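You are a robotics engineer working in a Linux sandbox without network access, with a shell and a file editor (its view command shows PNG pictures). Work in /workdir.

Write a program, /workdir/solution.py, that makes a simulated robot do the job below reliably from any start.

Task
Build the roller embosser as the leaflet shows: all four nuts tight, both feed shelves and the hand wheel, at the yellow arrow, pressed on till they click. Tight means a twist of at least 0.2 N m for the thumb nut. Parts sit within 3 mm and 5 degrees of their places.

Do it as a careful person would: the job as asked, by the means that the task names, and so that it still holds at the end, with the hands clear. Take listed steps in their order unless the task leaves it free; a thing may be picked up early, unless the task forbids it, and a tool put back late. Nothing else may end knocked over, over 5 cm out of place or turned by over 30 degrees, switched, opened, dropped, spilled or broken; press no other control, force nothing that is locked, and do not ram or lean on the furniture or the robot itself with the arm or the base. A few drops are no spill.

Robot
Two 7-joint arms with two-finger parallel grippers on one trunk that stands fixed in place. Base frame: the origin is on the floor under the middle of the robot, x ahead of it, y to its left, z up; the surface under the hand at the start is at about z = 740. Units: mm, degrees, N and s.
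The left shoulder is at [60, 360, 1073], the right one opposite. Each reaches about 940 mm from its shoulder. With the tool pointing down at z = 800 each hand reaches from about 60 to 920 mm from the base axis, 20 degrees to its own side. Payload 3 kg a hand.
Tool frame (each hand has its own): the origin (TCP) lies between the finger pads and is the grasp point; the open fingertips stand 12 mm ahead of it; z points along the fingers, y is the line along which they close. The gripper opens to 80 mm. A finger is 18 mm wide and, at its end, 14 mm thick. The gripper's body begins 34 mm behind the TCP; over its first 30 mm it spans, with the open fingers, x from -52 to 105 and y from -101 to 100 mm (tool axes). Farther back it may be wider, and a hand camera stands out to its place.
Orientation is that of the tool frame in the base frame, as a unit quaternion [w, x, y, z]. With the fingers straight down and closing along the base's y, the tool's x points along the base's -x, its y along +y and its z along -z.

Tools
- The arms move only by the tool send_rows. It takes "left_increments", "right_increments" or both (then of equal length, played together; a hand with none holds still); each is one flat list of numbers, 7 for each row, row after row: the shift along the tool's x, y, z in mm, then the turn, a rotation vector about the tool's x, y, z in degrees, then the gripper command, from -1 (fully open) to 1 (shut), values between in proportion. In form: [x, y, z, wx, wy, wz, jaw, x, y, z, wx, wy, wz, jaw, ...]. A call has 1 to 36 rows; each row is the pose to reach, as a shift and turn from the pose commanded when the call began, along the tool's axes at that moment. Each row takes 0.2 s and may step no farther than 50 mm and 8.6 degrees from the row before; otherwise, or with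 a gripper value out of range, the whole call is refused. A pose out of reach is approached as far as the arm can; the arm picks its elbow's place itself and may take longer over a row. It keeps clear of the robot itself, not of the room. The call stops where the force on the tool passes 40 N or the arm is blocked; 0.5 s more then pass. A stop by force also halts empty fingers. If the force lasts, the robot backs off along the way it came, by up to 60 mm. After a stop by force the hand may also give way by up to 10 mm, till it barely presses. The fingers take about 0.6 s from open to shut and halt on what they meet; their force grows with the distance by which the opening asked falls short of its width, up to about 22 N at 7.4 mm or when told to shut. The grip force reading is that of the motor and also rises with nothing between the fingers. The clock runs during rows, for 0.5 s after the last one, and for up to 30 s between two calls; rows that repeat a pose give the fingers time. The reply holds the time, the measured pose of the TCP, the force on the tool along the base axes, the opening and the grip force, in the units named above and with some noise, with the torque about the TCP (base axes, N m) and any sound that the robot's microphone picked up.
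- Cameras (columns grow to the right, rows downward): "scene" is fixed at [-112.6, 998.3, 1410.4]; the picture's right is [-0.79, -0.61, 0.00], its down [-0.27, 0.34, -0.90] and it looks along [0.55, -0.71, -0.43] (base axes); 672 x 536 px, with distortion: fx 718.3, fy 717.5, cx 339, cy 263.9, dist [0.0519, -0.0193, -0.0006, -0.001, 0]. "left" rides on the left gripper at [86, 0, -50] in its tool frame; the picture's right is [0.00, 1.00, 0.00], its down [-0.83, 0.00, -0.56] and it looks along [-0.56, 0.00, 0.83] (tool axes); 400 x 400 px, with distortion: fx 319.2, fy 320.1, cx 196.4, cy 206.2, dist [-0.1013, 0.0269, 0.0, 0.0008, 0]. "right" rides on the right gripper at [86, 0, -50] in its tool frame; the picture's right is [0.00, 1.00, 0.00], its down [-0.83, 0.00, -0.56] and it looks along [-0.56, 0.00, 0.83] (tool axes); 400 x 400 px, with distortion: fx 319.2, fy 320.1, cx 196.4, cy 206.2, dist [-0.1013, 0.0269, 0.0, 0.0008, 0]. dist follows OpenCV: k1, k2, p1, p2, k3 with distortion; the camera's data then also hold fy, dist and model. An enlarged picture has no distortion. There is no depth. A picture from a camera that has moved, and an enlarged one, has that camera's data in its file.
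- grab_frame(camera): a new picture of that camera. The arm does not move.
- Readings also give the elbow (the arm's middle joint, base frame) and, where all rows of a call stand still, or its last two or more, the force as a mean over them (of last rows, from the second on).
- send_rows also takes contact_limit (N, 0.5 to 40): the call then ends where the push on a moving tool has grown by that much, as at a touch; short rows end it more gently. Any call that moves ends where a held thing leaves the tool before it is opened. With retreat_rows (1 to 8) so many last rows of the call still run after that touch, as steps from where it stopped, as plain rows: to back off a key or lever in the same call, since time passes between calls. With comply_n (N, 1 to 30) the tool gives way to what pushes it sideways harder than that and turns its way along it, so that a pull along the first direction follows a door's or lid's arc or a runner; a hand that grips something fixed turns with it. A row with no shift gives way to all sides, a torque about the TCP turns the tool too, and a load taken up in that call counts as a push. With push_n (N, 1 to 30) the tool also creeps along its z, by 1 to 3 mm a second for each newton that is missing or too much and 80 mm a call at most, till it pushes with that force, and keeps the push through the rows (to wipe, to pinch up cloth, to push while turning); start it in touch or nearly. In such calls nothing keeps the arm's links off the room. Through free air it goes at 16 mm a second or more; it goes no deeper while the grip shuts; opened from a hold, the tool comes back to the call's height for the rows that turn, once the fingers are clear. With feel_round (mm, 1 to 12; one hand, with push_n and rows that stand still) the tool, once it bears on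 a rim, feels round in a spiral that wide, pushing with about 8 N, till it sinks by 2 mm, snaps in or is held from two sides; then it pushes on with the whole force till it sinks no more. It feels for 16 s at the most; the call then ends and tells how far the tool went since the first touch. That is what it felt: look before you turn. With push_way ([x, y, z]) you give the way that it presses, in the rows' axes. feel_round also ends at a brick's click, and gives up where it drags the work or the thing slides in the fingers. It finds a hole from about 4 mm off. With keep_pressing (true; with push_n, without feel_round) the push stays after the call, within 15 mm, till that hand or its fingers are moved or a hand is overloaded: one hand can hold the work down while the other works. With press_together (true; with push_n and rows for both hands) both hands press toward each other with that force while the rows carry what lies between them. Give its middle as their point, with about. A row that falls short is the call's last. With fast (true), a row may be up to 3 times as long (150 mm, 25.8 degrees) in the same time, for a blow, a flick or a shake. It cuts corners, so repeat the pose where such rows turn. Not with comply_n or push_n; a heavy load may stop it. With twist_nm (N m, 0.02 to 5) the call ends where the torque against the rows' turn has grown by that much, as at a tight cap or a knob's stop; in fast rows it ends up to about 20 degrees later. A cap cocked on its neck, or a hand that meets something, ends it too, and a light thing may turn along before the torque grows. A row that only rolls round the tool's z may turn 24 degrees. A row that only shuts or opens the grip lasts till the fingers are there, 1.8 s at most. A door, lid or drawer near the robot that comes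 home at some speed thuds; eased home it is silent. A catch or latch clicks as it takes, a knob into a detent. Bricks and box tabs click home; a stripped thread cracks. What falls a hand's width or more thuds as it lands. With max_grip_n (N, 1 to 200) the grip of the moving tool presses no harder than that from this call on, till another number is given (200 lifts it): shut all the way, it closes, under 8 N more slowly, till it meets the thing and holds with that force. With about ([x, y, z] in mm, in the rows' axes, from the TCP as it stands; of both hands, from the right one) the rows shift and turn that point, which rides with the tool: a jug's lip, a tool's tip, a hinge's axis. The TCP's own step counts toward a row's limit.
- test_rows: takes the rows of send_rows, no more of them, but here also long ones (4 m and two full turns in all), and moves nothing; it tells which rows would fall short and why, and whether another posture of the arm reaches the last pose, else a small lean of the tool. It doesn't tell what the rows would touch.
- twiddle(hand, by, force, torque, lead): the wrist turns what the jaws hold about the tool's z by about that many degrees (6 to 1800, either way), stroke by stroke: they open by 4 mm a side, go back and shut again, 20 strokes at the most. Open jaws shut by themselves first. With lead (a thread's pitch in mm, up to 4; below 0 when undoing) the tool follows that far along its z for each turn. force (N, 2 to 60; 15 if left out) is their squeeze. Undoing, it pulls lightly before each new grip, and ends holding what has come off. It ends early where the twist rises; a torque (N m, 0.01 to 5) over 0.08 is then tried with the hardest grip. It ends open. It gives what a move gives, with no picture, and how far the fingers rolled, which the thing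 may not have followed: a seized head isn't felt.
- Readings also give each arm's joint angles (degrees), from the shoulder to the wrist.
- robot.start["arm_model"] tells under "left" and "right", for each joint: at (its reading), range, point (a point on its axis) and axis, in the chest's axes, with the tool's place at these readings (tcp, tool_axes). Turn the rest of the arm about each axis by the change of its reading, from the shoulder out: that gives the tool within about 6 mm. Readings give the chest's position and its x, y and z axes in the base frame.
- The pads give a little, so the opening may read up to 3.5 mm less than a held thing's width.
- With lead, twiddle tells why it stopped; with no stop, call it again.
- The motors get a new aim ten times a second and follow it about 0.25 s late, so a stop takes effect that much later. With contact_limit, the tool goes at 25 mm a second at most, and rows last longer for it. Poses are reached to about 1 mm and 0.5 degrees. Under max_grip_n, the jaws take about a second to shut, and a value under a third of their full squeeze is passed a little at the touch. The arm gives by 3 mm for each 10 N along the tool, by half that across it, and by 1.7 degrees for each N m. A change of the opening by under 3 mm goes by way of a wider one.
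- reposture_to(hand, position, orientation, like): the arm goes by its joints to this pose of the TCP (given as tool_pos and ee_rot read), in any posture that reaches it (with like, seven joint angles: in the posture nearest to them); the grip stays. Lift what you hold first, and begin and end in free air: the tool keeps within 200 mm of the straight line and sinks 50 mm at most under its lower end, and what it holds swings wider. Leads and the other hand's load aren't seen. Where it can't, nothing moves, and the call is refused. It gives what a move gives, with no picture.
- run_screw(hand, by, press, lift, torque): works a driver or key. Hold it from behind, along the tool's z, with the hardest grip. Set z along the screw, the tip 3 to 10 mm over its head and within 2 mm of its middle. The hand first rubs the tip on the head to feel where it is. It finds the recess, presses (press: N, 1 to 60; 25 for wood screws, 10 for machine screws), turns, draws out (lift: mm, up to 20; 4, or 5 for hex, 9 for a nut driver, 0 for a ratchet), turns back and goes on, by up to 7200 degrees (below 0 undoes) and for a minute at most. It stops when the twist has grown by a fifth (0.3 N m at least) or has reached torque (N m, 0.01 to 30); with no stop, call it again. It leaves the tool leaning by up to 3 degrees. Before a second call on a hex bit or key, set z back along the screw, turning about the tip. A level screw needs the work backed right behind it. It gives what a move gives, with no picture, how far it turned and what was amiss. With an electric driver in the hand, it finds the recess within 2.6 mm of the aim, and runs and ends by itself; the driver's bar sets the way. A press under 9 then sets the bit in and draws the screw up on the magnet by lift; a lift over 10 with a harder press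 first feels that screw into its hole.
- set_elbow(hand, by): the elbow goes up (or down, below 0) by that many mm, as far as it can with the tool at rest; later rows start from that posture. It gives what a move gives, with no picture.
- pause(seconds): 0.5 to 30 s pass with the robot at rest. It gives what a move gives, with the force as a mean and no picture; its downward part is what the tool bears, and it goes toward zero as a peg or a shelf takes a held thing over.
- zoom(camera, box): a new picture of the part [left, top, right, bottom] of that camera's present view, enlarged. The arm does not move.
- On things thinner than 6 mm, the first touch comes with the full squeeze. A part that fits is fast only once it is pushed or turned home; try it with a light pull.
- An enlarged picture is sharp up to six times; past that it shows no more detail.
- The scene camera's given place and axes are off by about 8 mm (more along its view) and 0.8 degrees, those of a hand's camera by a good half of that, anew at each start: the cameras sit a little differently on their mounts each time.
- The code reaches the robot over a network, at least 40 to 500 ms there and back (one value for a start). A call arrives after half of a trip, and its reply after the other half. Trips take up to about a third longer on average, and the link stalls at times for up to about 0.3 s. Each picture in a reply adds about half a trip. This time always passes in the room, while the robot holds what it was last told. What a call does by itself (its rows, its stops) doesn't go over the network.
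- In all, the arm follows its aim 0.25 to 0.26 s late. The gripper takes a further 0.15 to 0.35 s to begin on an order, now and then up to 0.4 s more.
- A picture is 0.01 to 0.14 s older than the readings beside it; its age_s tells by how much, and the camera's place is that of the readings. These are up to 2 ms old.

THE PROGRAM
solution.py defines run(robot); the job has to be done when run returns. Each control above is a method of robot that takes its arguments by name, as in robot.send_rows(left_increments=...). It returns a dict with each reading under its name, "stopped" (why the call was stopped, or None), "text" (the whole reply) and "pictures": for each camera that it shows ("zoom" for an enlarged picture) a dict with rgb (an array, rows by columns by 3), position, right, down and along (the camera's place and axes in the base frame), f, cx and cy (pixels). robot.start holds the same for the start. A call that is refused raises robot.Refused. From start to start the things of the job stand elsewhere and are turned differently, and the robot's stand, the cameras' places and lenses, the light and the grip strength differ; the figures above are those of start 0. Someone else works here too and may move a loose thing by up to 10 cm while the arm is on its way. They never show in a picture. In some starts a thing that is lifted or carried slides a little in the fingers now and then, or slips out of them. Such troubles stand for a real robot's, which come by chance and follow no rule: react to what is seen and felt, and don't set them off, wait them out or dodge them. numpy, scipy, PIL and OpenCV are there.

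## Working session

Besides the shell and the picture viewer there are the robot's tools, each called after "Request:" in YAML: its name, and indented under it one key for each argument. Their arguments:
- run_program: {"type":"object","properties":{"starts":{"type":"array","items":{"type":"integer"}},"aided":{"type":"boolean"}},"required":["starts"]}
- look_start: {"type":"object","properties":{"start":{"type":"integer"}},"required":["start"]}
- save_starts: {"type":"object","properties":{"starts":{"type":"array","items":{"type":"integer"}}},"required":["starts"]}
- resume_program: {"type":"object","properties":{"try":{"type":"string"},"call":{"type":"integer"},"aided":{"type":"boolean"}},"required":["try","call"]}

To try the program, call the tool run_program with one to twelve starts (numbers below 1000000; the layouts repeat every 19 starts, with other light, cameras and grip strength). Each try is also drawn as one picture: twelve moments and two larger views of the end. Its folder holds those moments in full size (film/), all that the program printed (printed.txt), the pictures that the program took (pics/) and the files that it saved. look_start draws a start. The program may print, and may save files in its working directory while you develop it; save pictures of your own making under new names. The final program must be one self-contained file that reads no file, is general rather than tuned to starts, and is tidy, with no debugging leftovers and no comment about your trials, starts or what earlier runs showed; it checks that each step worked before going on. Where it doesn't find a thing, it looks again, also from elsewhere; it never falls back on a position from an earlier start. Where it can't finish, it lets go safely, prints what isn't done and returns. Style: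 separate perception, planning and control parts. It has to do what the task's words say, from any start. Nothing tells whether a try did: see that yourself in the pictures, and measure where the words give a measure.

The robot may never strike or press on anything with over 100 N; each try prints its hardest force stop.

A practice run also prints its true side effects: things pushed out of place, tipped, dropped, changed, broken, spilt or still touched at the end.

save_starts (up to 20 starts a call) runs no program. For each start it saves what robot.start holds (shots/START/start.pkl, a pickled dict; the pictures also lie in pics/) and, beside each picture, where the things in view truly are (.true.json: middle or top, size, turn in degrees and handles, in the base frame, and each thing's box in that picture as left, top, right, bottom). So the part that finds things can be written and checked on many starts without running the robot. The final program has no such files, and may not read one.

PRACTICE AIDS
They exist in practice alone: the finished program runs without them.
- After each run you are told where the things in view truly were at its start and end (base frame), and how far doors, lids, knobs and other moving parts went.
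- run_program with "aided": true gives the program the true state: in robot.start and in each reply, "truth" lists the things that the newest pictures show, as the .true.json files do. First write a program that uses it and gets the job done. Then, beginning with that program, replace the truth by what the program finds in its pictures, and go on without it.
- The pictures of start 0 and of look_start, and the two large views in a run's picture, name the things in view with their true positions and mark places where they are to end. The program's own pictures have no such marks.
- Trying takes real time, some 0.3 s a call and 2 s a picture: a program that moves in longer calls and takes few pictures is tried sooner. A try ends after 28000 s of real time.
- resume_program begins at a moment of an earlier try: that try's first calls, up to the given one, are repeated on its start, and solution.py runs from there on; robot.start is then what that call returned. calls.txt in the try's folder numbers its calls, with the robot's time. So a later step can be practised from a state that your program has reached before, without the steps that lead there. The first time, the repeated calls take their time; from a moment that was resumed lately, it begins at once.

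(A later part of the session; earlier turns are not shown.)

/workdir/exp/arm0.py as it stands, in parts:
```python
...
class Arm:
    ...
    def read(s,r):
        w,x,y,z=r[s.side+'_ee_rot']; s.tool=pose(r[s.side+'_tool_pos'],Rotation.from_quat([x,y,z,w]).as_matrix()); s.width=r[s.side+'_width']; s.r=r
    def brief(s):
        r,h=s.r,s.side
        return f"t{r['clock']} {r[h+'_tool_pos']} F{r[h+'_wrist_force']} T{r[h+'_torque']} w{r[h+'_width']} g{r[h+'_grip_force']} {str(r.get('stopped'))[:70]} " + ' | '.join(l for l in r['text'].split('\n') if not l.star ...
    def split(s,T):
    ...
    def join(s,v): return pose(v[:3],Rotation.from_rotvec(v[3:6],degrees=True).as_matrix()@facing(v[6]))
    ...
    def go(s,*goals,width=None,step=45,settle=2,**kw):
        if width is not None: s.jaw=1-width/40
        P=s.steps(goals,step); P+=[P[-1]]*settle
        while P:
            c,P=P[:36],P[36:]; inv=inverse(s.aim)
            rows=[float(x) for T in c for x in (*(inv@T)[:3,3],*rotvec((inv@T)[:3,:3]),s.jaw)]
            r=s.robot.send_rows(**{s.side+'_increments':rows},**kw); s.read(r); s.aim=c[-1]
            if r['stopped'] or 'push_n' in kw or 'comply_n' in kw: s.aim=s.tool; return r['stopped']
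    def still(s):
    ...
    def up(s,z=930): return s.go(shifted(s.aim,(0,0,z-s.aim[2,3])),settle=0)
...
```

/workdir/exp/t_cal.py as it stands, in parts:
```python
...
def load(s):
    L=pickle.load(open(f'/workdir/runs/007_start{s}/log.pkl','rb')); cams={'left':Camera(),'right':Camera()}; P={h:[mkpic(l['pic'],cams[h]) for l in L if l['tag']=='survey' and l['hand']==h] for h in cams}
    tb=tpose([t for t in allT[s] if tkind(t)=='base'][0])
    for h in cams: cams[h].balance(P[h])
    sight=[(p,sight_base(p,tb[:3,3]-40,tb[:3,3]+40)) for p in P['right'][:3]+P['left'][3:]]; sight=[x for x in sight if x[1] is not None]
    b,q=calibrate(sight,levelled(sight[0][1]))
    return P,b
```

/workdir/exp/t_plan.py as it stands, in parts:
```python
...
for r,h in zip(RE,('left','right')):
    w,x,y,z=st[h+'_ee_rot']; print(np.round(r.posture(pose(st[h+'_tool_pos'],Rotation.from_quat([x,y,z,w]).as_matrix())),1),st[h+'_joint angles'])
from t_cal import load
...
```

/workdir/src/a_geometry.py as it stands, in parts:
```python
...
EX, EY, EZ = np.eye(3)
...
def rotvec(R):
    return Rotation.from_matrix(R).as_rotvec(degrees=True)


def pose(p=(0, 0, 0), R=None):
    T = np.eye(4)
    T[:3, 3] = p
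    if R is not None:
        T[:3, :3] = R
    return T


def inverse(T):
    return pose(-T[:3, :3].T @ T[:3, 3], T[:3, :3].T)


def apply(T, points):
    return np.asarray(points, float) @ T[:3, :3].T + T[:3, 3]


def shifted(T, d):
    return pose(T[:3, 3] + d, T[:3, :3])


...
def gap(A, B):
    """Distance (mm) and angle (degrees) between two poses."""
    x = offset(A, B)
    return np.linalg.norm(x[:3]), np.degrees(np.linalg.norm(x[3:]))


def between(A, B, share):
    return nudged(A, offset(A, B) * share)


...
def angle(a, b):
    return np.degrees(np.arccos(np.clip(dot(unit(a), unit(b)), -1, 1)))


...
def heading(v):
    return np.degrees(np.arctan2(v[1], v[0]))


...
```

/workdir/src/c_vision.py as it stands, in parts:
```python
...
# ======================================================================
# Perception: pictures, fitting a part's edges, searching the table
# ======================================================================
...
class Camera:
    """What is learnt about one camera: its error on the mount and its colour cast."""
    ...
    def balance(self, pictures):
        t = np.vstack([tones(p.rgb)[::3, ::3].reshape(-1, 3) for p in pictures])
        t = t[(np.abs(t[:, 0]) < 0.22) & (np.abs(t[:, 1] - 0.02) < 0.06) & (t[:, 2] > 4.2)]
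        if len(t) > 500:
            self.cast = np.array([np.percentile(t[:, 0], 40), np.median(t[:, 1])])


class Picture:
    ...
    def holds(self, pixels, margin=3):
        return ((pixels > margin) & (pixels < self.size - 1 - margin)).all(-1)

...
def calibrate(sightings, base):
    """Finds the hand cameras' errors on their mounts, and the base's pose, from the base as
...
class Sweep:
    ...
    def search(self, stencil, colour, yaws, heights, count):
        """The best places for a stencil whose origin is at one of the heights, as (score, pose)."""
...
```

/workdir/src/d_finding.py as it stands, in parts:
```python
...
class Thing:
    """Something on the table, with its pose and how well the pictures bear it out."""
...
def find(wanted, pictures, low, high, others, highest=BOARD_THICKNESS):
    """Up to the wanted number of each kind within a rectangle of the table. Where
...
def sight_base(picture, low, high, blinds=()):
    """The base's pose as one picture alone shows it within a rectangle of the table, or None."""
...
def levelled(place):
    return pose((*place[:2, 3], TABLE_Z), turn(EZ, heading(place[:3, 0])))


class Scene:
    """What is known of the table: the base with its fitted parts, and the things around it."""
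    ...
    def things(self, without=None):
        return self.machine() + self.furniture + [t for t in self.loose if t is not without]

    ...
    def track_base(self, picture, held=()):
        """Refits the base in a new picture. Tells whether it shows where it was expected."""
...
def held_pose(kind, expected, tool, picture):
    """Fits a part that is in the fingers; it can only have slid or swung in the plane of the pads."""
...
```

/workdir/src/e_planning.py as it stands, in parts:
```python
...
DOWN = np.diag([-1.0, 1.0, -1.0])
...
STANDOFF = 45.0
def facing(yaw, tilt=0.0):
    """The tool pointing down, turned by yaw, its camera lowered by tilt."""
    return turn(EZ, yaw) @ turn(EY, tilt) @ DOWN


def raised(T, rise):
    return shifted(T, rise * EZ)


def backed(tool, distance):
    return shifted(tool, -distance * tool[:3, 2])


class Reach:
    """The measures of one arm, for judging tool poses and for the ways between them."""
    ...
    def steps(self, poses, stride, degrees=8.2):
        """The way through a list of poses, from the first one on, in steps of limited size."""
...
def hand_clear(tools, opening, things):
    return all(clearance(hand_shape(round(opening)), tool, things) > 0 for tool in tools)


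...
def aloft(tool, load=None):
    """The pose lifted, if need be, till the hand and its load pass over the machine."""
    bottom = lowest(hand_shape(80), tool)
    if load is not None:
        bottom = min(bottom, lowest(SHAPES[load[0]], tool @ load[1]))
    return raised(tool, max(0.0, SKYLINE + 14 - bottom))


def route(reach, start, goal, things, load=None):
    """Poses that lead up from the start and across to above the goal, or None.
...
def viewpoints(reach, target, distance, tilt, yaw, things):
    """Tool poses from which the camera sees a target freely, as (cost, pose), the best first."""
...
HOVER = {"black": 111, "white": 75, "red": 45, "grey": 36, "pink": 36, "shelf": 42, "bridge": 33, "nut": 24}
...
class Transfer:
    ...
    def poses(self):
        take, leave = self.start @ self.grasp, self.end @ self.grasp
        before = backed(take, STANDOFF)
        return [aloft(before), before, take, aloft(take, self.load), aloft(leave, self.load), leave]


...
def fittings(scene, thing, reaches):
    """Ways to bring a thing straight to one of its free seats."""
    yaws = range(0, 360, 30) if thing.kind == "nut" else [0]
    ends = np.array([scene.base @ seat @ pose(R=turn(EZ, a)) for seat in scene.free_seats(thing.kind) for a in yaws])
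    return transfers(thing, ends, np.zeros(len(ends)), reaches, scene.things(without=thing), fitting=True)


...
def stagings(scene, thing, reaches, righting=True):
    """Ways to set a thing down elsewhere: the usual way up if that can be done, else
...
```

```bash
cd /workdir; head -c 1500 runs/016_start11/calls.txt; echo; ls runs/016_start11 runs/016_start11/pics | head -30; python - <<'E'
import json,glob
for f in sorted(glob.glob('/workdir/runs/005_start8/pics/*zoom*.json'))[:2]+sorted(glob.glob('/workdir/runs/016_start11/pics/*left*.json'))[:1]:
    if 'true' not in f: print(f,open(f).read()[:700])
E
grep -rh "heard" runs/*/printed.txt | cut -c1-260 | sort | uniq | head -8; grep -rh "strokes" runs/*/printed.txt | cut -c1-500 | tail -3
```

```text
1 2.0 s send_rows
2 3.3 s reposture_to
3 4.1 s send_rows
4 4.1 s grab_frame
5 4.2 s zoom
6 4.4 s zoom
7 4.5 s zoom
8 7.1 s send_rows
9 7.2 s grab_frame
10 8.0 s send_rows
11 10.6 s send_rows
12 11.4 s send_rows
13 12.6 s send_rows
14 13.3 s send_rows
15 15.9 s send_rows
16 17.1 s send_rows
17 18.5 s send_rows
18 23.7 s send_rows
19 24.4 s send_rows
20 25.6 s send_rows
21 26.4 s send_rows
22 27.4 s send_rows
23 28.6 s send_rows
24 29.9 s send_rows
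25 31.1 s send_rows
26 31.9 s send_rows
27 37.7 s send_rows
28 37.7 s grab_frame
29 38.5 s send_rows
30 40.7 s send_rows
31 41.5 s send_rows
32 44.1 s send_rows
33 45.3 s send_rows
34 46.7 s send_rows
35 52.9 s send_rows
36 53.6 s send_rows
37 58.0 s send_rows
38 59.0 s send_rows
39 60.2 s send_rows
40 65.2 s send_rows
41 66.1 s reposture_to
42 66.8 s send_rows
43 68.2 s send_rows
44 71.8 s send_rows
45 72.6 s send_rows
46 75.2 s send_rows
47 76.8 s send_rows
48 79.0 s send_rows
49 82.0 s send_rows
50 82.8 s send_rows
51 85.7 s send_rows
52 86.9 s send_rows
53 88.5 s send_rows
54 91.2 s send_rows
55 93.0 s reposture_to
56 93.8 s send_rows
57 97.8 s send_rows
58 97.9 s grab_frame
59 98.7 s send_rows
60 103.3 s send_rows
61 104.0 s send_rows
62 105.2 s send_rows
63 106.0 s send_rows
64 108.6 s send_rows
65 109.9 s send_rows
66 111.3 s send_rows
67 114.5 s send_rows
68 115.3 s send_rows
69 116.5 s send_rows
70 117.2 s send_rows
71 121.4 s send_rows
72 122.6 s send_rows
73 123.8 s send_rows
74 129.6 s send_rows
75 129.7 s grab_frame
76 1
runs/016_start11:
calls.txt
film
film.png
pics
printed.txt
solution.py

runs/016_start11/pics:
000_left.json
000_left.png
000_right.json
000_right.png
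000_scene.json
000_scene.png
004_right.json
004_right.png
005_zoom.json
005_zoom.png
006_zoom.json
006_zoom.png
007_zoom.json
007_zoom.png
010_left.json
010_left.png
034_left.json
034_left.png
073_left.json
073_left.png
094_left.json
/workdir/runs/016_start11/pics/000_left.json {"position": [519.0, 171.3, 1116.1], "right": [-0.0019, 1.0, 0.0003], "down": [0.8264, 0.0014, 0.5631], "along": [0.5631, 0.0014, -0.8264], "f": 319.2, "cx": 196.4, "cy": 206.2, "fy": 320.1, "dist": [-0.1013, 0.0269, 0.0, 0.0008, 0], "model": "radial", "age_s": 0.039}
  GO [632.2  14.2 810. ] left pos [633.5, 13.4, 815.5] F [0.1, 1.2, -0.3] T [0.01, 0.0, -0.01] w 0.0 g 14.7 stop stopped in row 13 (left hand): the force on the tool changed by as much as was asked; the commanded pose now lies on the row's line, as far along a
  press left pos [536.6, 12.3, 815.6] F [-4.9, 3.0, 5.1] T [0.1, -0.18, 0.16] w 0.1 g 15.0 stop None heard: snap | stops so far: 1, the hardest at 40 N
  touch left pos [633.5, 13.4, 815.5] F [0.1, 1.2, -0.3] T [0.01, 0.0, -0.01] w 0.0 g 14.7 stop stopped in row 13 (left hand): the force on the tool changed by as much as was asked; the commanded pose now lies on the row's line, as far along as the tool got he
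t450.0 [608.0, 94.8, 859.0] F[0.7, 0.3, 0.1] T[-0.02, 0.02, 0.01] w40.4 g0.0 None fingers rolled: 360.0 | strokes: 3 [([584.0, 14.0, 800.0], -89.0, 0), ([609.0, 95.0, 852.0], 122.0, 0)]
t462.9 [608.2, 94.9, 858.8] F[-0.9, -0.1, 0.1] T[0.0, -0.01, 0.01] w38.9 g0.0 the twist at the wrist rose to the torque asked for fingers rolled: 11.0 | strokes: 2 [([584.0, 14.0, 800.0], -89.0, 0), ([608.0, 95.0, 852.0], 105.0, 0)]
t495.1 [558.9, -65.0, 873.1] F[0.0, -0.3, 0.8] T[0.01, 0.02, 0.0] w0.1 g0.0 the jaws are shut, and hold nothing stops so far: 2, the hardest at 40 N | fingers rolled: 0.0 | strokes: 0 [([584.0, 14.0, 800.0], -89.0, 0), ([608.0, 95.0, 852.0], 105.0, 0)]
```

```bash
cd /workdir; cat runs/016_start11/pics/005_zoom.json; echo; cat runs/016_start11/pics/000_scene.json; echo; ls runs/*/pics/*zoom*.json | grep -v true | head; python -c "
from PIL import Image; print(Image.open('/workdir/runs/016_start11/pics/005_zoom.png').size)
import pickle
L=pickle.load(open('/workdir/runs/005_start8/log.pkl','rb'))
print(len(L),[ (l.get('tag'),l['pic']['rgb'].shape,round(l['pic']['f']),round(l['pic']['cx'])) for l in L if 'pic' in l][:14])
l=[l for l in L if 'pic' in l and l['pic']['f']>400][:1]
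print([{k:v for k,v in x['pic'].items() if k!='rgb'} for x in l])
"; grep -rh "commanded pose now" runs/*/printed.txt | cut -c1-600 | tail -2
```

```text
{"position": [302.1, -937.1, 1089.3], "right": [0.9669, -0.2553, 0.0], "down": [-0.0688, -0.2606, -0.963], "along": [0.2458, 0.9311, -0.2695], "f": 6282.6, "cx": 1311.2, "cy": 1199.3, "age_s": 0.101}
{"position": [302.1, -937.1, 1089.3], "right": [0.9669, -0.2553, 0.0], "down": [-0.0688, -0.2606, -0.963], "along": [0.2458, 0.9311, -0.2695], "f": 699.8, "cx": 339.0, "cy": 263.9, "fy": 699.1, "dist": [0.0519, -0.0193, -0.0006, -0.001, 0], "model": "radial", "age_s": 0.096}
runs/016_start11/pics/005_zoom.json
runs/016_start11/pics/006_zoom.json
runs/016_start11/pics/007_zoom.json
runs/016_start4/pics/006_zoom.json
runs/016_start4/pics/007_zoom.json
runs/016_start4/pics/008_zoom.json
(672, 538)
66 [('base', (400, 400, 3), 424, 200), ('base', (400, 400, 3), 423, 204), ('base', (400, 400, 3), 409, 202), ('base', (400, 400, 3), 412, 200), ('base', (400, 400, 3), 409, 200), ('base', (400, 400, 3), 449, 204), ('base', (400, 400, 3), 522, 201), ('pink', (400, 400, 3), 487, 201), ('grey', (400, 400, 3), 469, 195), ('wheel', (400, 400, 3), 1165, 189), ('bridge', (400, 400, 3), 506, 150), ('pink', (400, 400, 3), 487, 201), ('grey', (400, 400, 3), 447, 100), ('wheel', (400, 400, 3), 1258, 465)]
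[{'position': array([ 399.6,   14.8, 1049.2]), 'right': array([-4.0e-04,  1.0e+00, -2.3e-03]), 'down': array([0.8273, 0.0016, 0.5616]), 'along': array([ 0.5616, -0.0017, -0.8273]), 'f': 424.3, 'cx': 200.1, 'cy': 200.9, 'age_s': 0.029}]
  GO [537.6  12.6 810. ] left pos [537.3, 11.9, 822.1] F [-1.9, 0.4, 0.9] T [-0.04, -0.06, -0.07] w 0.1 g 14.9 stop stopped in row 12 (left hand): the force on the tool changed by as much as was asked; the commanded pose now lies on the row's line, as far along as the tool got stops so far: 1, the hardest at 40 N | stopped in row 12 (left hand): the force on the tool changed by as much as was asked; the commanded pose now lies on the row's line, as far along as the tool got
  touch left pos [537.3, 11.9, 822.1] F [-1.9, 0.4, 0.9] T [-0.04, -0.06, -0.07] w 0.1 g 14.9 stop stopped in row 12 (left hand): the force on the tool changed by as much as was asked; the commanded pose now lies on the row's line, as far along as the tool got stops so far: 1, the hardest at 40 N | stopped in row 12 (left hand): the force on the tool changed by as much as was asked; the commanded pose now lies on the row's line, as far along as the tool got
```

```bash
cd /workdir; cat > src/f_control.py <<'E'
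from e_planning import *  # module

# ======================================================================
# Control: one arm's moves, touches and pictures
# ======================================================================


class Setback(Exception):
    """A step did not work, but it can be tried again."""


class Dropped(Setback):
    """The part has left the fingers."""


class Unfinished(Exception):
    """The job can't go on."""


class Arm:
    """Keeps track of the pose last commanded (aim) beside the pose measured (tool)."""

    ROWS = 21
    REST_POSTURE = [-24, -25, 0, 140, 0, 65, -24]

    def __init__(self, robot, side):
        self.robot, self.side = robot, side
        self.reach = Reach(1 if side == "left" else -1)
        self.camera = Camera()
        self.clicks = 0
        self.opening = 80.0
        self.parked = False
        self._read(robot.start)
        self.aim = self.tool

    def _read(self, reply):
        w, x, y, z = reply[self.side + "_ee_rot"]
        self.tool = pose(reply[self.side + "_tool_pos"], Rotation.from_quat([x, y, z, w]).as_matrix())
        self.force = np.array(reply[self.side + "_wrist_force"], float)
        self.width = reply[self.side + "_width"]
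        self.stopped, self.text = reply.get("stopped"), reply.get("text", "")
        self.clicks += bool(re.search(r"heard:.*(snap|click)", self.text))

    def _rows(self, poses):
        local = [inverse(self.aim) @ T for T in poses]
        rows = [(*T[:3, 3], *rotvec(T[:3, :3]), 1 - self.opening / 40) for T in local]
        return {self.side + "_increments": [float(v) for row in rows for v in row]}

    def _send(self, poses, **options):
        self.parked = False
        self._read(self.robot.send_rows(**self._rows(poses), **options))
        gave_way = self.stopped or "comply_n" in options or "push_n" in options
        self.aim = self.tool if gave_way else poses[-1]
        if self.stopped and "left the tool" in self.stopped:
            self.opening = 24.0
            self._read(self.robot.send_rows(**self._rows([self.aim] * 3)))
            raise Dropped("it slipped out of the fingers")

    def go(self, *goals, stride=45, rest=0, **options):
        """Moves through the goals. Tells whether a touch or a block stopped it."""
        way = self.reach.steps([self.aim, *goals], stride)
        way += way[-1:] * rest
        for first in range(0, len(way), self.ROWS):
            self._send(way[first:first + self.ROWS], **options)
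            if self.stopped:
                return True
            distance, degrees = gap(self.aim, self.tool)
            if distance > 25 or degrees > 10:
                self.settle()
                raise Setback("the arm fell short of its way")
        return False

    def move(self, *goals, **options):
        """A move that is meant to meet nothing."""
        if self.go(*goals, **options):
            raise Setback("the hand met something on its way")

    def settle(self):
        """Waits till the tool is still, and brings the aim into line with where that is."""
        for _ in range(4):
            before = self.tool
            self._send([self.aim])
            if gap(before, self.tool)[0] < 0.3:
                break
        distance, degrees = gap(self.aim, self.tool)
        self.aim = between(self.aim, self.tool, 0.3 if distance < 1.5 and degrees < 1.2 else 1.0)

    def arrive(self, *goals, within=1.5, **options):
        """Moves through the goals and comes to rest at the last one."""
        for way in (goals, goals[-1:], goals[-1:]):
            self.move(*way, rest=2, **options)
            self.settle()
            distance, degrees = gap(self.tool, goals[-1])
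            if distance < within and degrees < within:
                return
        if distance > 3 * within or degrees > 2 * within:
            raise Setback("the arm can't reach its place")

    def can_follow(self, poses):
        way = self.reach.steps([self.aim, *poses], 400, 50)
        try:
            return "fall short" not in self.robot.test_rows(**self._rows(way))["text"]
        except self.robot.Refused:
            return False

    def grip(self, opening):
        self.opening = float(opening)
        self._send([self.aim])

    def push(self, way, distance, force, stride=2.0, **options):
        """Goes along a direction till the push has grown by force. Tells whether it has."""
        return self.go(shifted(self.aim, way * distance), stride=stride, contact_limit=float(force), **options)

    def feel(self, way, force, radius):
        """Feels round for a hole while pushing along a direction."""
        self._send([self.aim] * 36, push_n=force, feel_round=radius, push_way=(way @ self.aim[:3, :3]).tolist())

    def twiddle(self, degrees, torque):
        """Turns what is between the fingers, stroke by stroke. Tells whether the torque was reached."""
        lead = float(np.sign(degrees)) * 2
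        self._read(self.robot.twiddle(hand=self.side, by=degrees, force=20, torque=torque, lead=lead))
        self.aim, self.opening = self.tool, max(self.width, 39.0)
        if self.stopped and "torque asked" not in self.stopped:
            raise Setback(self.stopped)
        return bool(self.stopped)

    def look(self, target=None, size=None):
        """A picture from the hand's camera; with a size in mm, enlarged to that much round a target."""
        if size is None:
            data = self.robot.grab_frame(camera=self.side)["pictures"][self.side]
        else:
            x, y, depth = apply(inverse(self.tool @ MOUNT @ self.camera.error), target)
            lens = self.robot.start["pictures"][self.side]
            half = min(lens["f"] * size / depth / 2, 195)
            u, v = np.clip(np.array([x, y]) * lens["f"] / depth + (lens["cx"], lens["cy"]), half, 399 - half)
            corners = [int(c) for c in (u - half, v - half, u + half, v + half)]
            data = self.robot.zoom(camera=self.side, box=corners)["pictures"]["zoom"]
        return Picture(data, self.camera, self.width)

    def park(self):
        """Goes up and out to its own side, and there takes a posture with the elbow up."""
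        if self.parked:
            return
        place = pose((400, 600 * self.reach.sign, 1080), DOWN)
        high = aloft(self.aim)
        try:
            self.go(high)
            self.go(raised(high, max(0, 980 - high[2, 3])), place)
        except Setback:
            pass
        self._read(self.robot.reposture_to(hand=self.side, position=place[:3, 3].tolist(),
                                           orientation=[0, 0, 1, 0], like=self.REST_POSTURE))
        self.aim = self.tool
        self.settle()
        self.parked = True
E
cat > src/g_job.py <<'E'
from f_control import *  # module

# ======================================================================
# The job
# ======================================================================

NAMES = {"black": "black foot block", "grey": "grey roller", "white": "white bearing block",
         "pink": "pink roller", "shelf": "feed shelf", "red": "red pressure block",
         "bridge": "bridge plate", "nut": "thumb nut", "wheel": "hand wheel"}
TABLE = ((230, -560), (950, 560))
SURVEY = {"left": [(380, 380), (640, 380), (800, 330), (640, 100), (380, 100)],
          "right": [(380, -170), (640, -170), (640, -420), (380, -420)]}
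ATTEMPTS = 12
CONVINCING = 0.42
# Closer than this over its seat, a part is on its posts or in its notches or slots.
ENGAGED = {"black": 99, "white": 63, "red": 33, "grey": 3, "pink": 3, "shelf": 5.5, "bridge": 21, "nut": 12}
THREAD_LENGTH, THREAD_PITCH, NUT_TORQUE = 8.2, 1.25, 0.35


class Hands:
    """Both arms, of which one works at a time while the other is parked."""

    def __init__(self, robot, scene):
        self.arms = [Arm(robot, "left"), Arm(robot, "right")]
        self.reaches = [arm.reach for arm in self.arms]
        self.scene = scene

    def of(self, reach):
        return self.arms[self.reaches.index(reach)]

    def use(self, arm):
        for other in self.arms:
            if other is not arm:
                other.park()
        return arm

    def park(self):
        for arm in self.arms:
            arm.park()

    def way(self, arm, goal, load=None):
        way = route(arm.reach, arm.aim, goal, self.scene.things(), load)
        if way is None:
            raise Setback("there is no free way")
        return way

    def handiest(self, target, distance):
        """The arm that sees a point most easily."""
        def effort(arm):
            options = viewpoints(arm.reach, target, distance, 0, None, self.scene.things())
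            return next(options, (np.inf,))[0] + 0.5 * arm.parked - arm.reach.sign * target[1] / 200

        return self.use(min(self.arms, key=effort))

    def views(self, arm, target, distance, count=1, tilt=0, yaw=None, size=None):
        """Pictures of a point from different sides, as many of them as can be had."""
        pictures = []
        for tool in spread_views(arm.reach, target, distance, tilt, yaw, self.scene.things()):
            way = route(arm.reach, arm.aim, tool, self.scene.things())
            if way is not None and arm.can_follow(way):
                arm.opening = 80.0
                arm.arrive(*way, within=8)
                pictures.append(arm.look(target, size))
            if len(pictures) == count:
                break
        return pictures


class Lookout:
    """Keeps the scene up to date by looking."""

    def __init__(self, hands, scene):
        self.hands, self.scene = hands, scene
        self.surveys = 0
        self.mistakes = []

    def survey(self):
        """Pictures of the whole table, each time from somewhat other places."""
        turned, shift = (0, 50, -50)[self.surveys % 3], (0, 60, -40, 110)[self.surveys % 4]
        self.surveys += 1
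        pictures = []
        for arm in self.hands.arms:
            self.hands.use(arm)
            for x, y in SURVEY[arm.side]:
                target = np.array([x, y + shift * arm.reach.sign, TABLE_Z])
                pictures += self.hands.views(arm, target, 430, tilt=20, yaw=turned)
        return pictures

    def get_bearings(self):
        """Finds the base, calibrates the cameras on it, and finds everything else."""
        for _ in range(3):
            pictures = self.survey()
            for arm in self.hands.arms:
                arm.camera.balance([p for p in pictures if p.camera is arm.camera])
            if self.calibrate_on_base(pictures):
                break
        else:
            raise Unfinished("the base was not found")
        self.scene.furniture = find({"leaflet": 1, "board": 2}, pictures, *TABLE, self.scene.things())
        self.take_stock(pictures)
        self.scene.cradles = [t for t in self.scene.loose if t.kind in ("grey", "pink", "wheel")]

    def calibrate_on_base(self, pictures):
        rough = next((T for T in (sight_base(p, (300, -350), (750, 300)) for p in pictures) if T is not None), None)
        if rough is None:
            return False
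        sightings, middle = [], rough[:3, 3]
        for arm in self.hands.arms[::-1]:
            self.hands.use(arm)
            views = self.hands.views(arm, middle + 40 * EZ, 300, count=4, tilt=5)
            seen = [(p, sight_base(p, middle - 45, middle + 45)) for p in views]
            seen = [(p, T) for p, T in seen if T is not None]
            if len(seen) < 2:
                return False
            sightings += seen
        self.scene.base, score = calibrate(sightings, levelled(sightings[0][1]))
        return score > 0.5

    def relocate_base(self, arm):
        middle = self.scene.base[:3, 3]
        for distance in (260, 400):
            if self.scene.locate_base(self.hands.views(arm, middle + 30 * EZ, distance, count=2)):
                return
        raise Setback("the base doesn't show where it was")

    def take_stock(self, pictures):
        self.scene.loose = []
        self.scene.loose = find(self.scene.wanted(), pictures, *TABLE, self.scene.things(),
                                mistakes=self.mistakes)

    def seek(self, kind, point):
        """Looks round a point for a part that was last seen or lost there."""
        point = np.array([*point[:2], TABLE_Z])
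        pictures = self.hands.views(self.hands.handiest(point, 380), point, 380, count=3, tilt=12)
        near_machine = np.linalg.norm(point - self.scene.base[:3, 3]) < 220
        found = find({kind: 1}, pictures, point - 190, point + 190, self.scene.things(),
                     100 if near_machine else 40, self.mistakes)
        self.scene.loose += found

    def choose(self, kind):
        """The loose part of a kind that promises least trouble."""
        for _ in range(3):
            known = [t for t in self.scene.loose if t.kind == kind]
            if known:
                return min(known, key=lambda t: t.troubles + angle(t.place[:3, 2], EZ) / 60 - t.score)
            self.take_stock(self.survey())
        raise Unfinished(f"no further {NAMES[kind]} was found")

    def inspect(self, thing):
        """Looks at a loose part from close by. Gives it as it is now, and the pictures."""
        scene, middle = self.scene, thing.middle
        arm = self.hands.handiest(middle, 230)
        pictures = self.hands.views(arm, middle, 230, count=2, size=125 if thing.kind == "nut" else None)
        scene.loose.remove(thing)
        found = find_again(thing, pictures, scene.things())
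        if found is None or found.score < CONVINCING:
            self.mistakes += [thing] * (thing.score < CONVINCING)
            self.seek(thing.kind, middle)
            raise Setback("it is not where it was seen")
        found.troubles = thing.troubles
        scene.loose.append(found)
        scene.refresh(pictures, found)
        return found, pictures

    def fitted_part(self, arm, kind, seat):
        """Looks at a seat, from more sides if need be. Gives the part as found on or above it, or None."""
        scene, target = self.scene, apply(self.scene.base, seat[:3, 3])
        pictures = [arm.look()]
        scene.track_base(pictures[0], [Thing(kind, scene.base @ seat)])
        part = part_at_seat(scene, kind, seat, pictures)
        if part.score < CONVINCING + 0.08 or not is_seated(part, scene.base @ seat):
            pictures += self.hands.views(arm, target, 190, count=2)
            part = part_at_seat(scene, kind, seat, pictures)
        return part if part.score > CONVINCING - 0.07 else None


class Builder:
    """Takes the steps of the leaflet in their order."""

    def __init__(self, robot):
        self.robot = robot
        self.scene = Scene()
        self.hands = Hands(robot, self.scene)
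        self.lookout = Lookout(self.hands, self.scene)

    def build(self):
        self.hands.park()
        self.persist("finding the kit", self.lookout.get_bearings)
        for kind, count in KIT.items():
            for _ in range(count):
                self.persist(NAMES[kind], self.fit_next, kind)
                print(f"{NAMES[kind]}: fitted")
            if kind == "nut":
                for seat in SEATS["nut"]:
                    self.persist(NAMES[kind], self.retighten, pose(seat))
        self.hands.park()

    def persist(self, what, step, *arguments):
        for _ in range(ATTEMPTS):
            try:
                return step(*arguments)
            except (Setback, self.robot.Refused) as setback:
                print(f"{what}: {setback}")
                self.hands.park()
        raise Unfinished(f"{what}: it did not work in {ATTEMPTS} attempts")

    def fit_next(self, kind):
        self.hands.park()
        thing = self.lookout.choose(kind)
        for _ in range(4):
            thing.troubles += 1
            thing, pictures = self.lookout.inspect(thing)
            plan = self.workable(fittings(self.scene, thing, self.hands.reaches))
            if plan is not None:
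                return self.fit(plan, pictures)
            plan = self.workable(stagings(self.scene, thing, self.hands.reaches))
            if plan is not None:
                print(f"{NAMES[kind]}: setting it down elsewhere for a better grip")
                thing = self.set_aside(plan, pictures)
            else:
                self.make_room(thing)
            self.hands.park()
        raise Setback("no grip for fitting it was found")

    def workable(self, plans):
        """The first of the plans that its arm can follow."""
        for plan in itertools.islice(plans, 30):
            arm = self.hands.of(plan.reach)
            way = plan.way(arm.aim, self.scene.things())
            if way is not None and arm.can_follow(way):
                return plan
        return None

    def make_room(self, thing):
        """Moves a loose neighbour out of the way."""
        for other in self.scene.neighbours(thing, 140):
            if next(stagings(self.scene, other, self.hands.reaches), None) is not None:
                other, pictures = self.lookout.inspect(other)
                plan = self.workable(stagings(self.scene, other, self.hands.reaches))
                if plan is not None:
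                    print(f"{NAMES[thing.kind]}: moving a {NAMES[other.kind]} out of its way")
                    return self.set_aside(plan, pictures)
        raise Setback("the fingers can't get at it")

    # ---- Taking and setting down ----

    def take(self, plan, pictures):
        """Grips and lifts a part. Gives the arm that holds it."""
        arm, thing = self.hands.use(self.hands.of(plan.reach)), plan.thing
        before = backed(plan.start @ plan.grasp, STANDOFF)
        arm.opening = plan.opening
        arm.move(*self.hands.way(arm, before))
        arm.arrive(before, stride=15, contact_limit=10)
        place = confirmed(thing, pictures, arm.look(), self.scene.things(without=thing))
        if place is None:
            raise Setback("it has been moved")
        plan.start = place @ inverse(thing.place) @ plan.start
        take = plan.start @ plan.grasp
        arm.move(backed(take, STANDOFF))
        if arm.go(take, stride=10, rest=1, contact_limit=6):
            short = gap(arm.tool, take)[0]
            arm.go(backed(arm.aim, 1.0 if short < 4 else STANDOFF - short))
            if short >= 4:
                raise Setback("the fingers met something")
        arm.grip(0)
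        if not plan.holds(arm.width):
            arm.grip(plan.opening)
            arm.go(backed(take, STANDOFF))
            raise Setback("the fingers didn't get hold of it")
        if arm.push(EZ, 12, 14, stride=4):
            arm.grip(plan.opening)
            raise Setback("it is stuck")
        self.scene.loose.remove(thing)
        return arm

    def set_down(self, arm, plan, place):
        """Lowers the held part to a pose till it touches, and lets go."""
        tool = place @ plan.grasp
        arm.arrive(*self.hands.way(arm, tool, plan.load), raised(tool, 30))
        arm.push(-EZ, 33, 3, stride=3)
        arm.grip(min(80, plan.width + 9))
        arm.go(backed(arm.aim, STANDOFF))
        thing = Thing(plan.thing.kind, place, troubles=plan.thing.troubles)
        self.scene.loose.append(thing)
        return thing

    @contextlib.contextmanager
    def carrying(self, arm, plan):
        """Whatever goes wrong meanwhile, the part is put back, or looked for if it fell."""
        try:
            try:
                yield
            except (Setback, self.robot.Refused):
                if arm.opening == 0:
                    self.set_down(arm, plan, plan.start)
                raise
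        except Dropped:
            where = arm.tool[:3, 3]
            arm.park()
            self.lookout.seek(plan.thing.kind, where)
            raise

    def set_aside(self, plan, pictures):
        arm = self.take(plan, pictures)
        with self.carrying(arm, plan):
            return self.set_down(arm, plan, plan.end)

    # ---- Fitting ----

    def fit(self, plan, pictures):
        kind, scene = plan.thing.kind, self.scene
        seat = inverse(scene.base) @ plan.end
        arm = self.take(plan, pictures)
        clicks = arm.clicks
        with self.carrying(arm, plan):
            if kind == "wheel":
                self.slide_on_wheel(arm, plan, seat)
            else:
                self.insert(arm, plan, seat)
                if kind == "nut":
                    self.run_down(arm, seat, plan.grasp[2, 3])
            arm.grip(min(80, plan.width + 10))
        arm.arrive(aloft(raised(arm.aim, 20)), within=3)
        if kind == "shelf":
            self.press_shelf(arm, seat, clicks)
        elif kind == "wheel" and arm.clicks == clicks:
            self.press_wheel(seat)
        part = self.lookout.fitted_part(arm, kind, seat)
        if part is None:
            self.lookout.seek(kind, apply(scene.base, seat[:3, 3]))
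            raise Setback("it doesn't show in its place")
        if not is_seated(part, scene.base @ seat):
            scene.loose.append(part)
            raise Setback("it doesn't sit in its place")
        scene.fitted.append((kind, inverse(scene.base) @ part.place))

    def line_up(self, arm, plan, place):
        """Brings the held part to a pose in the base's frame, by what the camera shows of both.
        Gives the part's pose in the tool frame."""
        kind, held = plan.load
        goal = self.scene.base @ place @ inverse(held)
        arm.arrive(*self.hands.way(arm, goal, (kind, held)), goal)
        for _ in range(3):
            picture = arm.look()
            seen, score = held_pose(kind, arm.tool @ held, arm.tool, picture)
            if score > CONVINCING:
                held = inverse(arm.tool) @ seen
            if not self.scene.track_base(picture, [Thing(kind, arm.tool @ held)]):
                self.set_down(arm, plan, plan.start)
                self.lookout.relocate_base(arm)
                raise Setback("the base had to be looked for")
            goal = self.scene.base @ place @ inverse(held)
            distance, degrees = gap(arm.tool, goal)
            if gap(held, plan.load[1])[1] > 25 or not hand_clear([goal], plan.width, self.scene.things()):
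                raise Setback("it has slid too far in the fingers")
            arm.arrive(goal, within=0.8)
            if distance < 3 and degrees < 2.5:
                break
        return held

    def insert(self, arm, plan, seat):
        """Lowers the held part onto its posts, or into its notches or slots, as far as the hand can go."""
        kind, scene = plan.thing.kind, self.scene
        for attempt in range(3):
            held = self.line_up(arm, plan, raised(seat, HOVER[kind]))
            seated, above = scene.base @ seat @ inverse(held), arm.aim
            rise = release_height(kind, seated, plan.width + 10, scene.things())
            weight = arm.force[2]
            self.lower(arm, seated[2, 3] + (THREAD_LENGTH - 2 if kind == "nut" else rise - 1), weight)
            if arm.tool[2, 3] - seated[2, 3] > ENGAGED[kind] and attempt > 0:
                arm.feel(-EZ, 8, 4)
                self.lower(arm, seated[2, 3] + (THREAD_LENGTH - 2 if kind == "nut" else rise - 1), weight)
            if arm.tool[2, 3] - seated[2, 3] < ENGAGED[kind]:
                return
            arm.go(raised(arm.aim, above[2, 3] - arm.aim[2, 3]), stride=5)
        raise Setback("it doesn't go on")

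    @staticmethod
    def lower(arm, height, weight):
        """Goes down gently, giving way sideways, till the tool is at a height or gets no further."""
        stalls = 0
        for _ in range(8):
            before = arm.tool[2, 3]
            if before - height < 0.8 or stalls == 2:
                break
            limit = max(10 - (arm.force[2] - weight), 3)
            arm.push(-EZ, min(before - height, 60), limit, stride=3, comply_n=2)
            stalls = stalls + 1 if before - arm.tool[2, 3] < 0.7 else 0

    def run_down(self, arm, seat, grip_height):
        """Screws a nut down till it is tight, and keeps the hand on the post's axis meanwhile."""
        middle = apply(self.scene.base, seat[:3, 3]) + grip_height * EZ
        for turns in range(1, 13):
            if arm.twiddle(360, NUT_TORQUE):
                return
            rise = max(0.0, THREAD_LENGTH - THREAD_PITCH * turns)
            arm.arrive(pose(middle + rise * EZ, facing(heading(-arm.tool[:3, 0]))), within=1.0)
        raise Setback("it doesn't get tight")

    def retighten(self, seat):
        """Tries a nut's twist once more, now that the others are down too."""
        place = self.scene.base @ seat
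        options = nut_grips(self.hands.reaches, place, self.scene.things())
        for reach, tool in itertools.islice(options, 10):
            arm = self.hands.of(reach)
            way = route(reach, arm.aim, tool, self.scene.things())
            if way is not None and arm.can_follow([*way, tool]):
                self.hands.use(arm).opening = 40.0
                arm.arrive(*way)
                arm.arrive(tool, stride=6, contact_limit=8)
                if not any(arm.twiddle(360, NUT_TORQUE) for _ in range(3)):
                    raise Setback("it doesn't get tight")
                return arm.move(aloft(arm.aim))
        raise Setback("the arms can't reach it")

    def approach(self, arms, point, way):
        """Brings shut fingertips to just short of a point that they are to press along a direction."""
        for reach, tool in itertools.islice(pokes([a.reach for a in arms], point, way, self.scene.things()), 10):
            arm = self.hands.of(reach)
            path = route(reach, arm.aim, tool, self.scene.things())
            if path is not None and arm.can_follow([*path, tool]):
                arm.opening = 0.0
                arm.arrive(*path)
                arm.arrive(tool, stride=10, contact_limit=8)
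                return arm
        raise Setback("the fingers can't get there to press")

    def press_shelf(self, arm, seat, clicks):
        for x, force in ((0, 10), (24, 15), (-24, 15), (0, 24)):
            top = apply(self.scene.base, seat[:3, 3] + (x, 4 * np.sign(seat[1, 3]), 20.9))
            self.approach([arm], top, -EZ).push(-EZ, POKE_GAP + 8, force, stride=1.5)
            arm.settle()
            arm.arrive(aloft(arm.aim), within=3)
            if arm.clicks > clicks:
                arm.grip(80)
                return
        arm.grip(80)

    def slide_on_wheel(self, arm, plan, seat):
        inward = -self.scene.base[:3, 0]
        held = self.line_up(arm, plan, shifted(seat, (24, 0, 40)))
        stub = next(T for kind, T in self.scene.fitted if kind == "pink")
        middle = apply(stub, (seat[0, 3], 0, 0))
        home = self.scene.base @ pose((seat[0, 3], *middle[1:]), seat[:3, :3]) @ inverse(held)
        arm.arrive(shifted(home, -24 * inward), within=0.8, stride=10)
        clicks = arm.clicks
        arm.push(inward, 30, 5, stride=1.5)
        if (home[:3, 3] - arm.tool[:3, 3]) @ inward > 11:
            arm.feel(inward, 8, 4)
        if (home[:3, 3] - arm.tool[:3, 3]) @ inward > 11:
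            arm.go(shifted(home, -24 * inward), stride=5)
            raise Setback("it doesn't go on its stub")
        if arm.clicks == clicks:
            arm.push(inward, 12, max(11 + arm.force @ inward, 2), stride=1.0)
            arm.settle()

    def press_wheel(self, seat):
        """Presses the wheel home while the other hand backs the machine at its far end."""
        self.hands.park()
        base, inward = self.scene.base, -self.scene.base[:3, 0]
        pressing, backing = self.hands.arms[::1 if inward[1] < 0 else -1]
        clicks = pressing.clicks
        self.approach([backing], apply(base, (-90, 0, 66)), -inward).push(-inward, POKE_GAP + 5, 2, stride=1.0)
        self.approach([pressing], apply(base, seat[:3, 3] + (14, 0, 0)), inward)
        pressing.push(inward, POKE_GAP + 18, 8, stride=1.0)
        for _ in range(5):
            if pressing.clicks == clicks:
                pressing.push(inward, 8, 5, stride=1.0)
                pressing.settle()
        for arm, way in ((pressing, -inward), (backing, inward)):
            arm.go(shifted(arm.aim, 22 * way), stride=4)
        self.hands.park()

    def let_go(self):
        for arm in self.hands.arms:
            with contextlib.suppress(Setback, self.robot.Refused):
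                if arm.opening == 0 and arm.width > 2:
                    arm.push(-EZ, arm.tool[2, 3] - TABLE_Z, 4, stride=5)
                    arm.grip(min(80, arm.width + 12))
                arm.park()


def run(robot):
    builder = Builder(robot)
    try:
        builder.build()
        print("The embosser is built.")
    except (Unfinished, Setback, robot.Refused) as reason:
        builder.let_go()
        missing = ", ".join(f"{n} x {NAMES[kind]}" for kind, n in builder.scene.wanted().items())
        print(f"Not finished: {reason}. Still to fit: {missing or 'nothing, but the last checks are open'}.")
E
```

```text
(no output)
```

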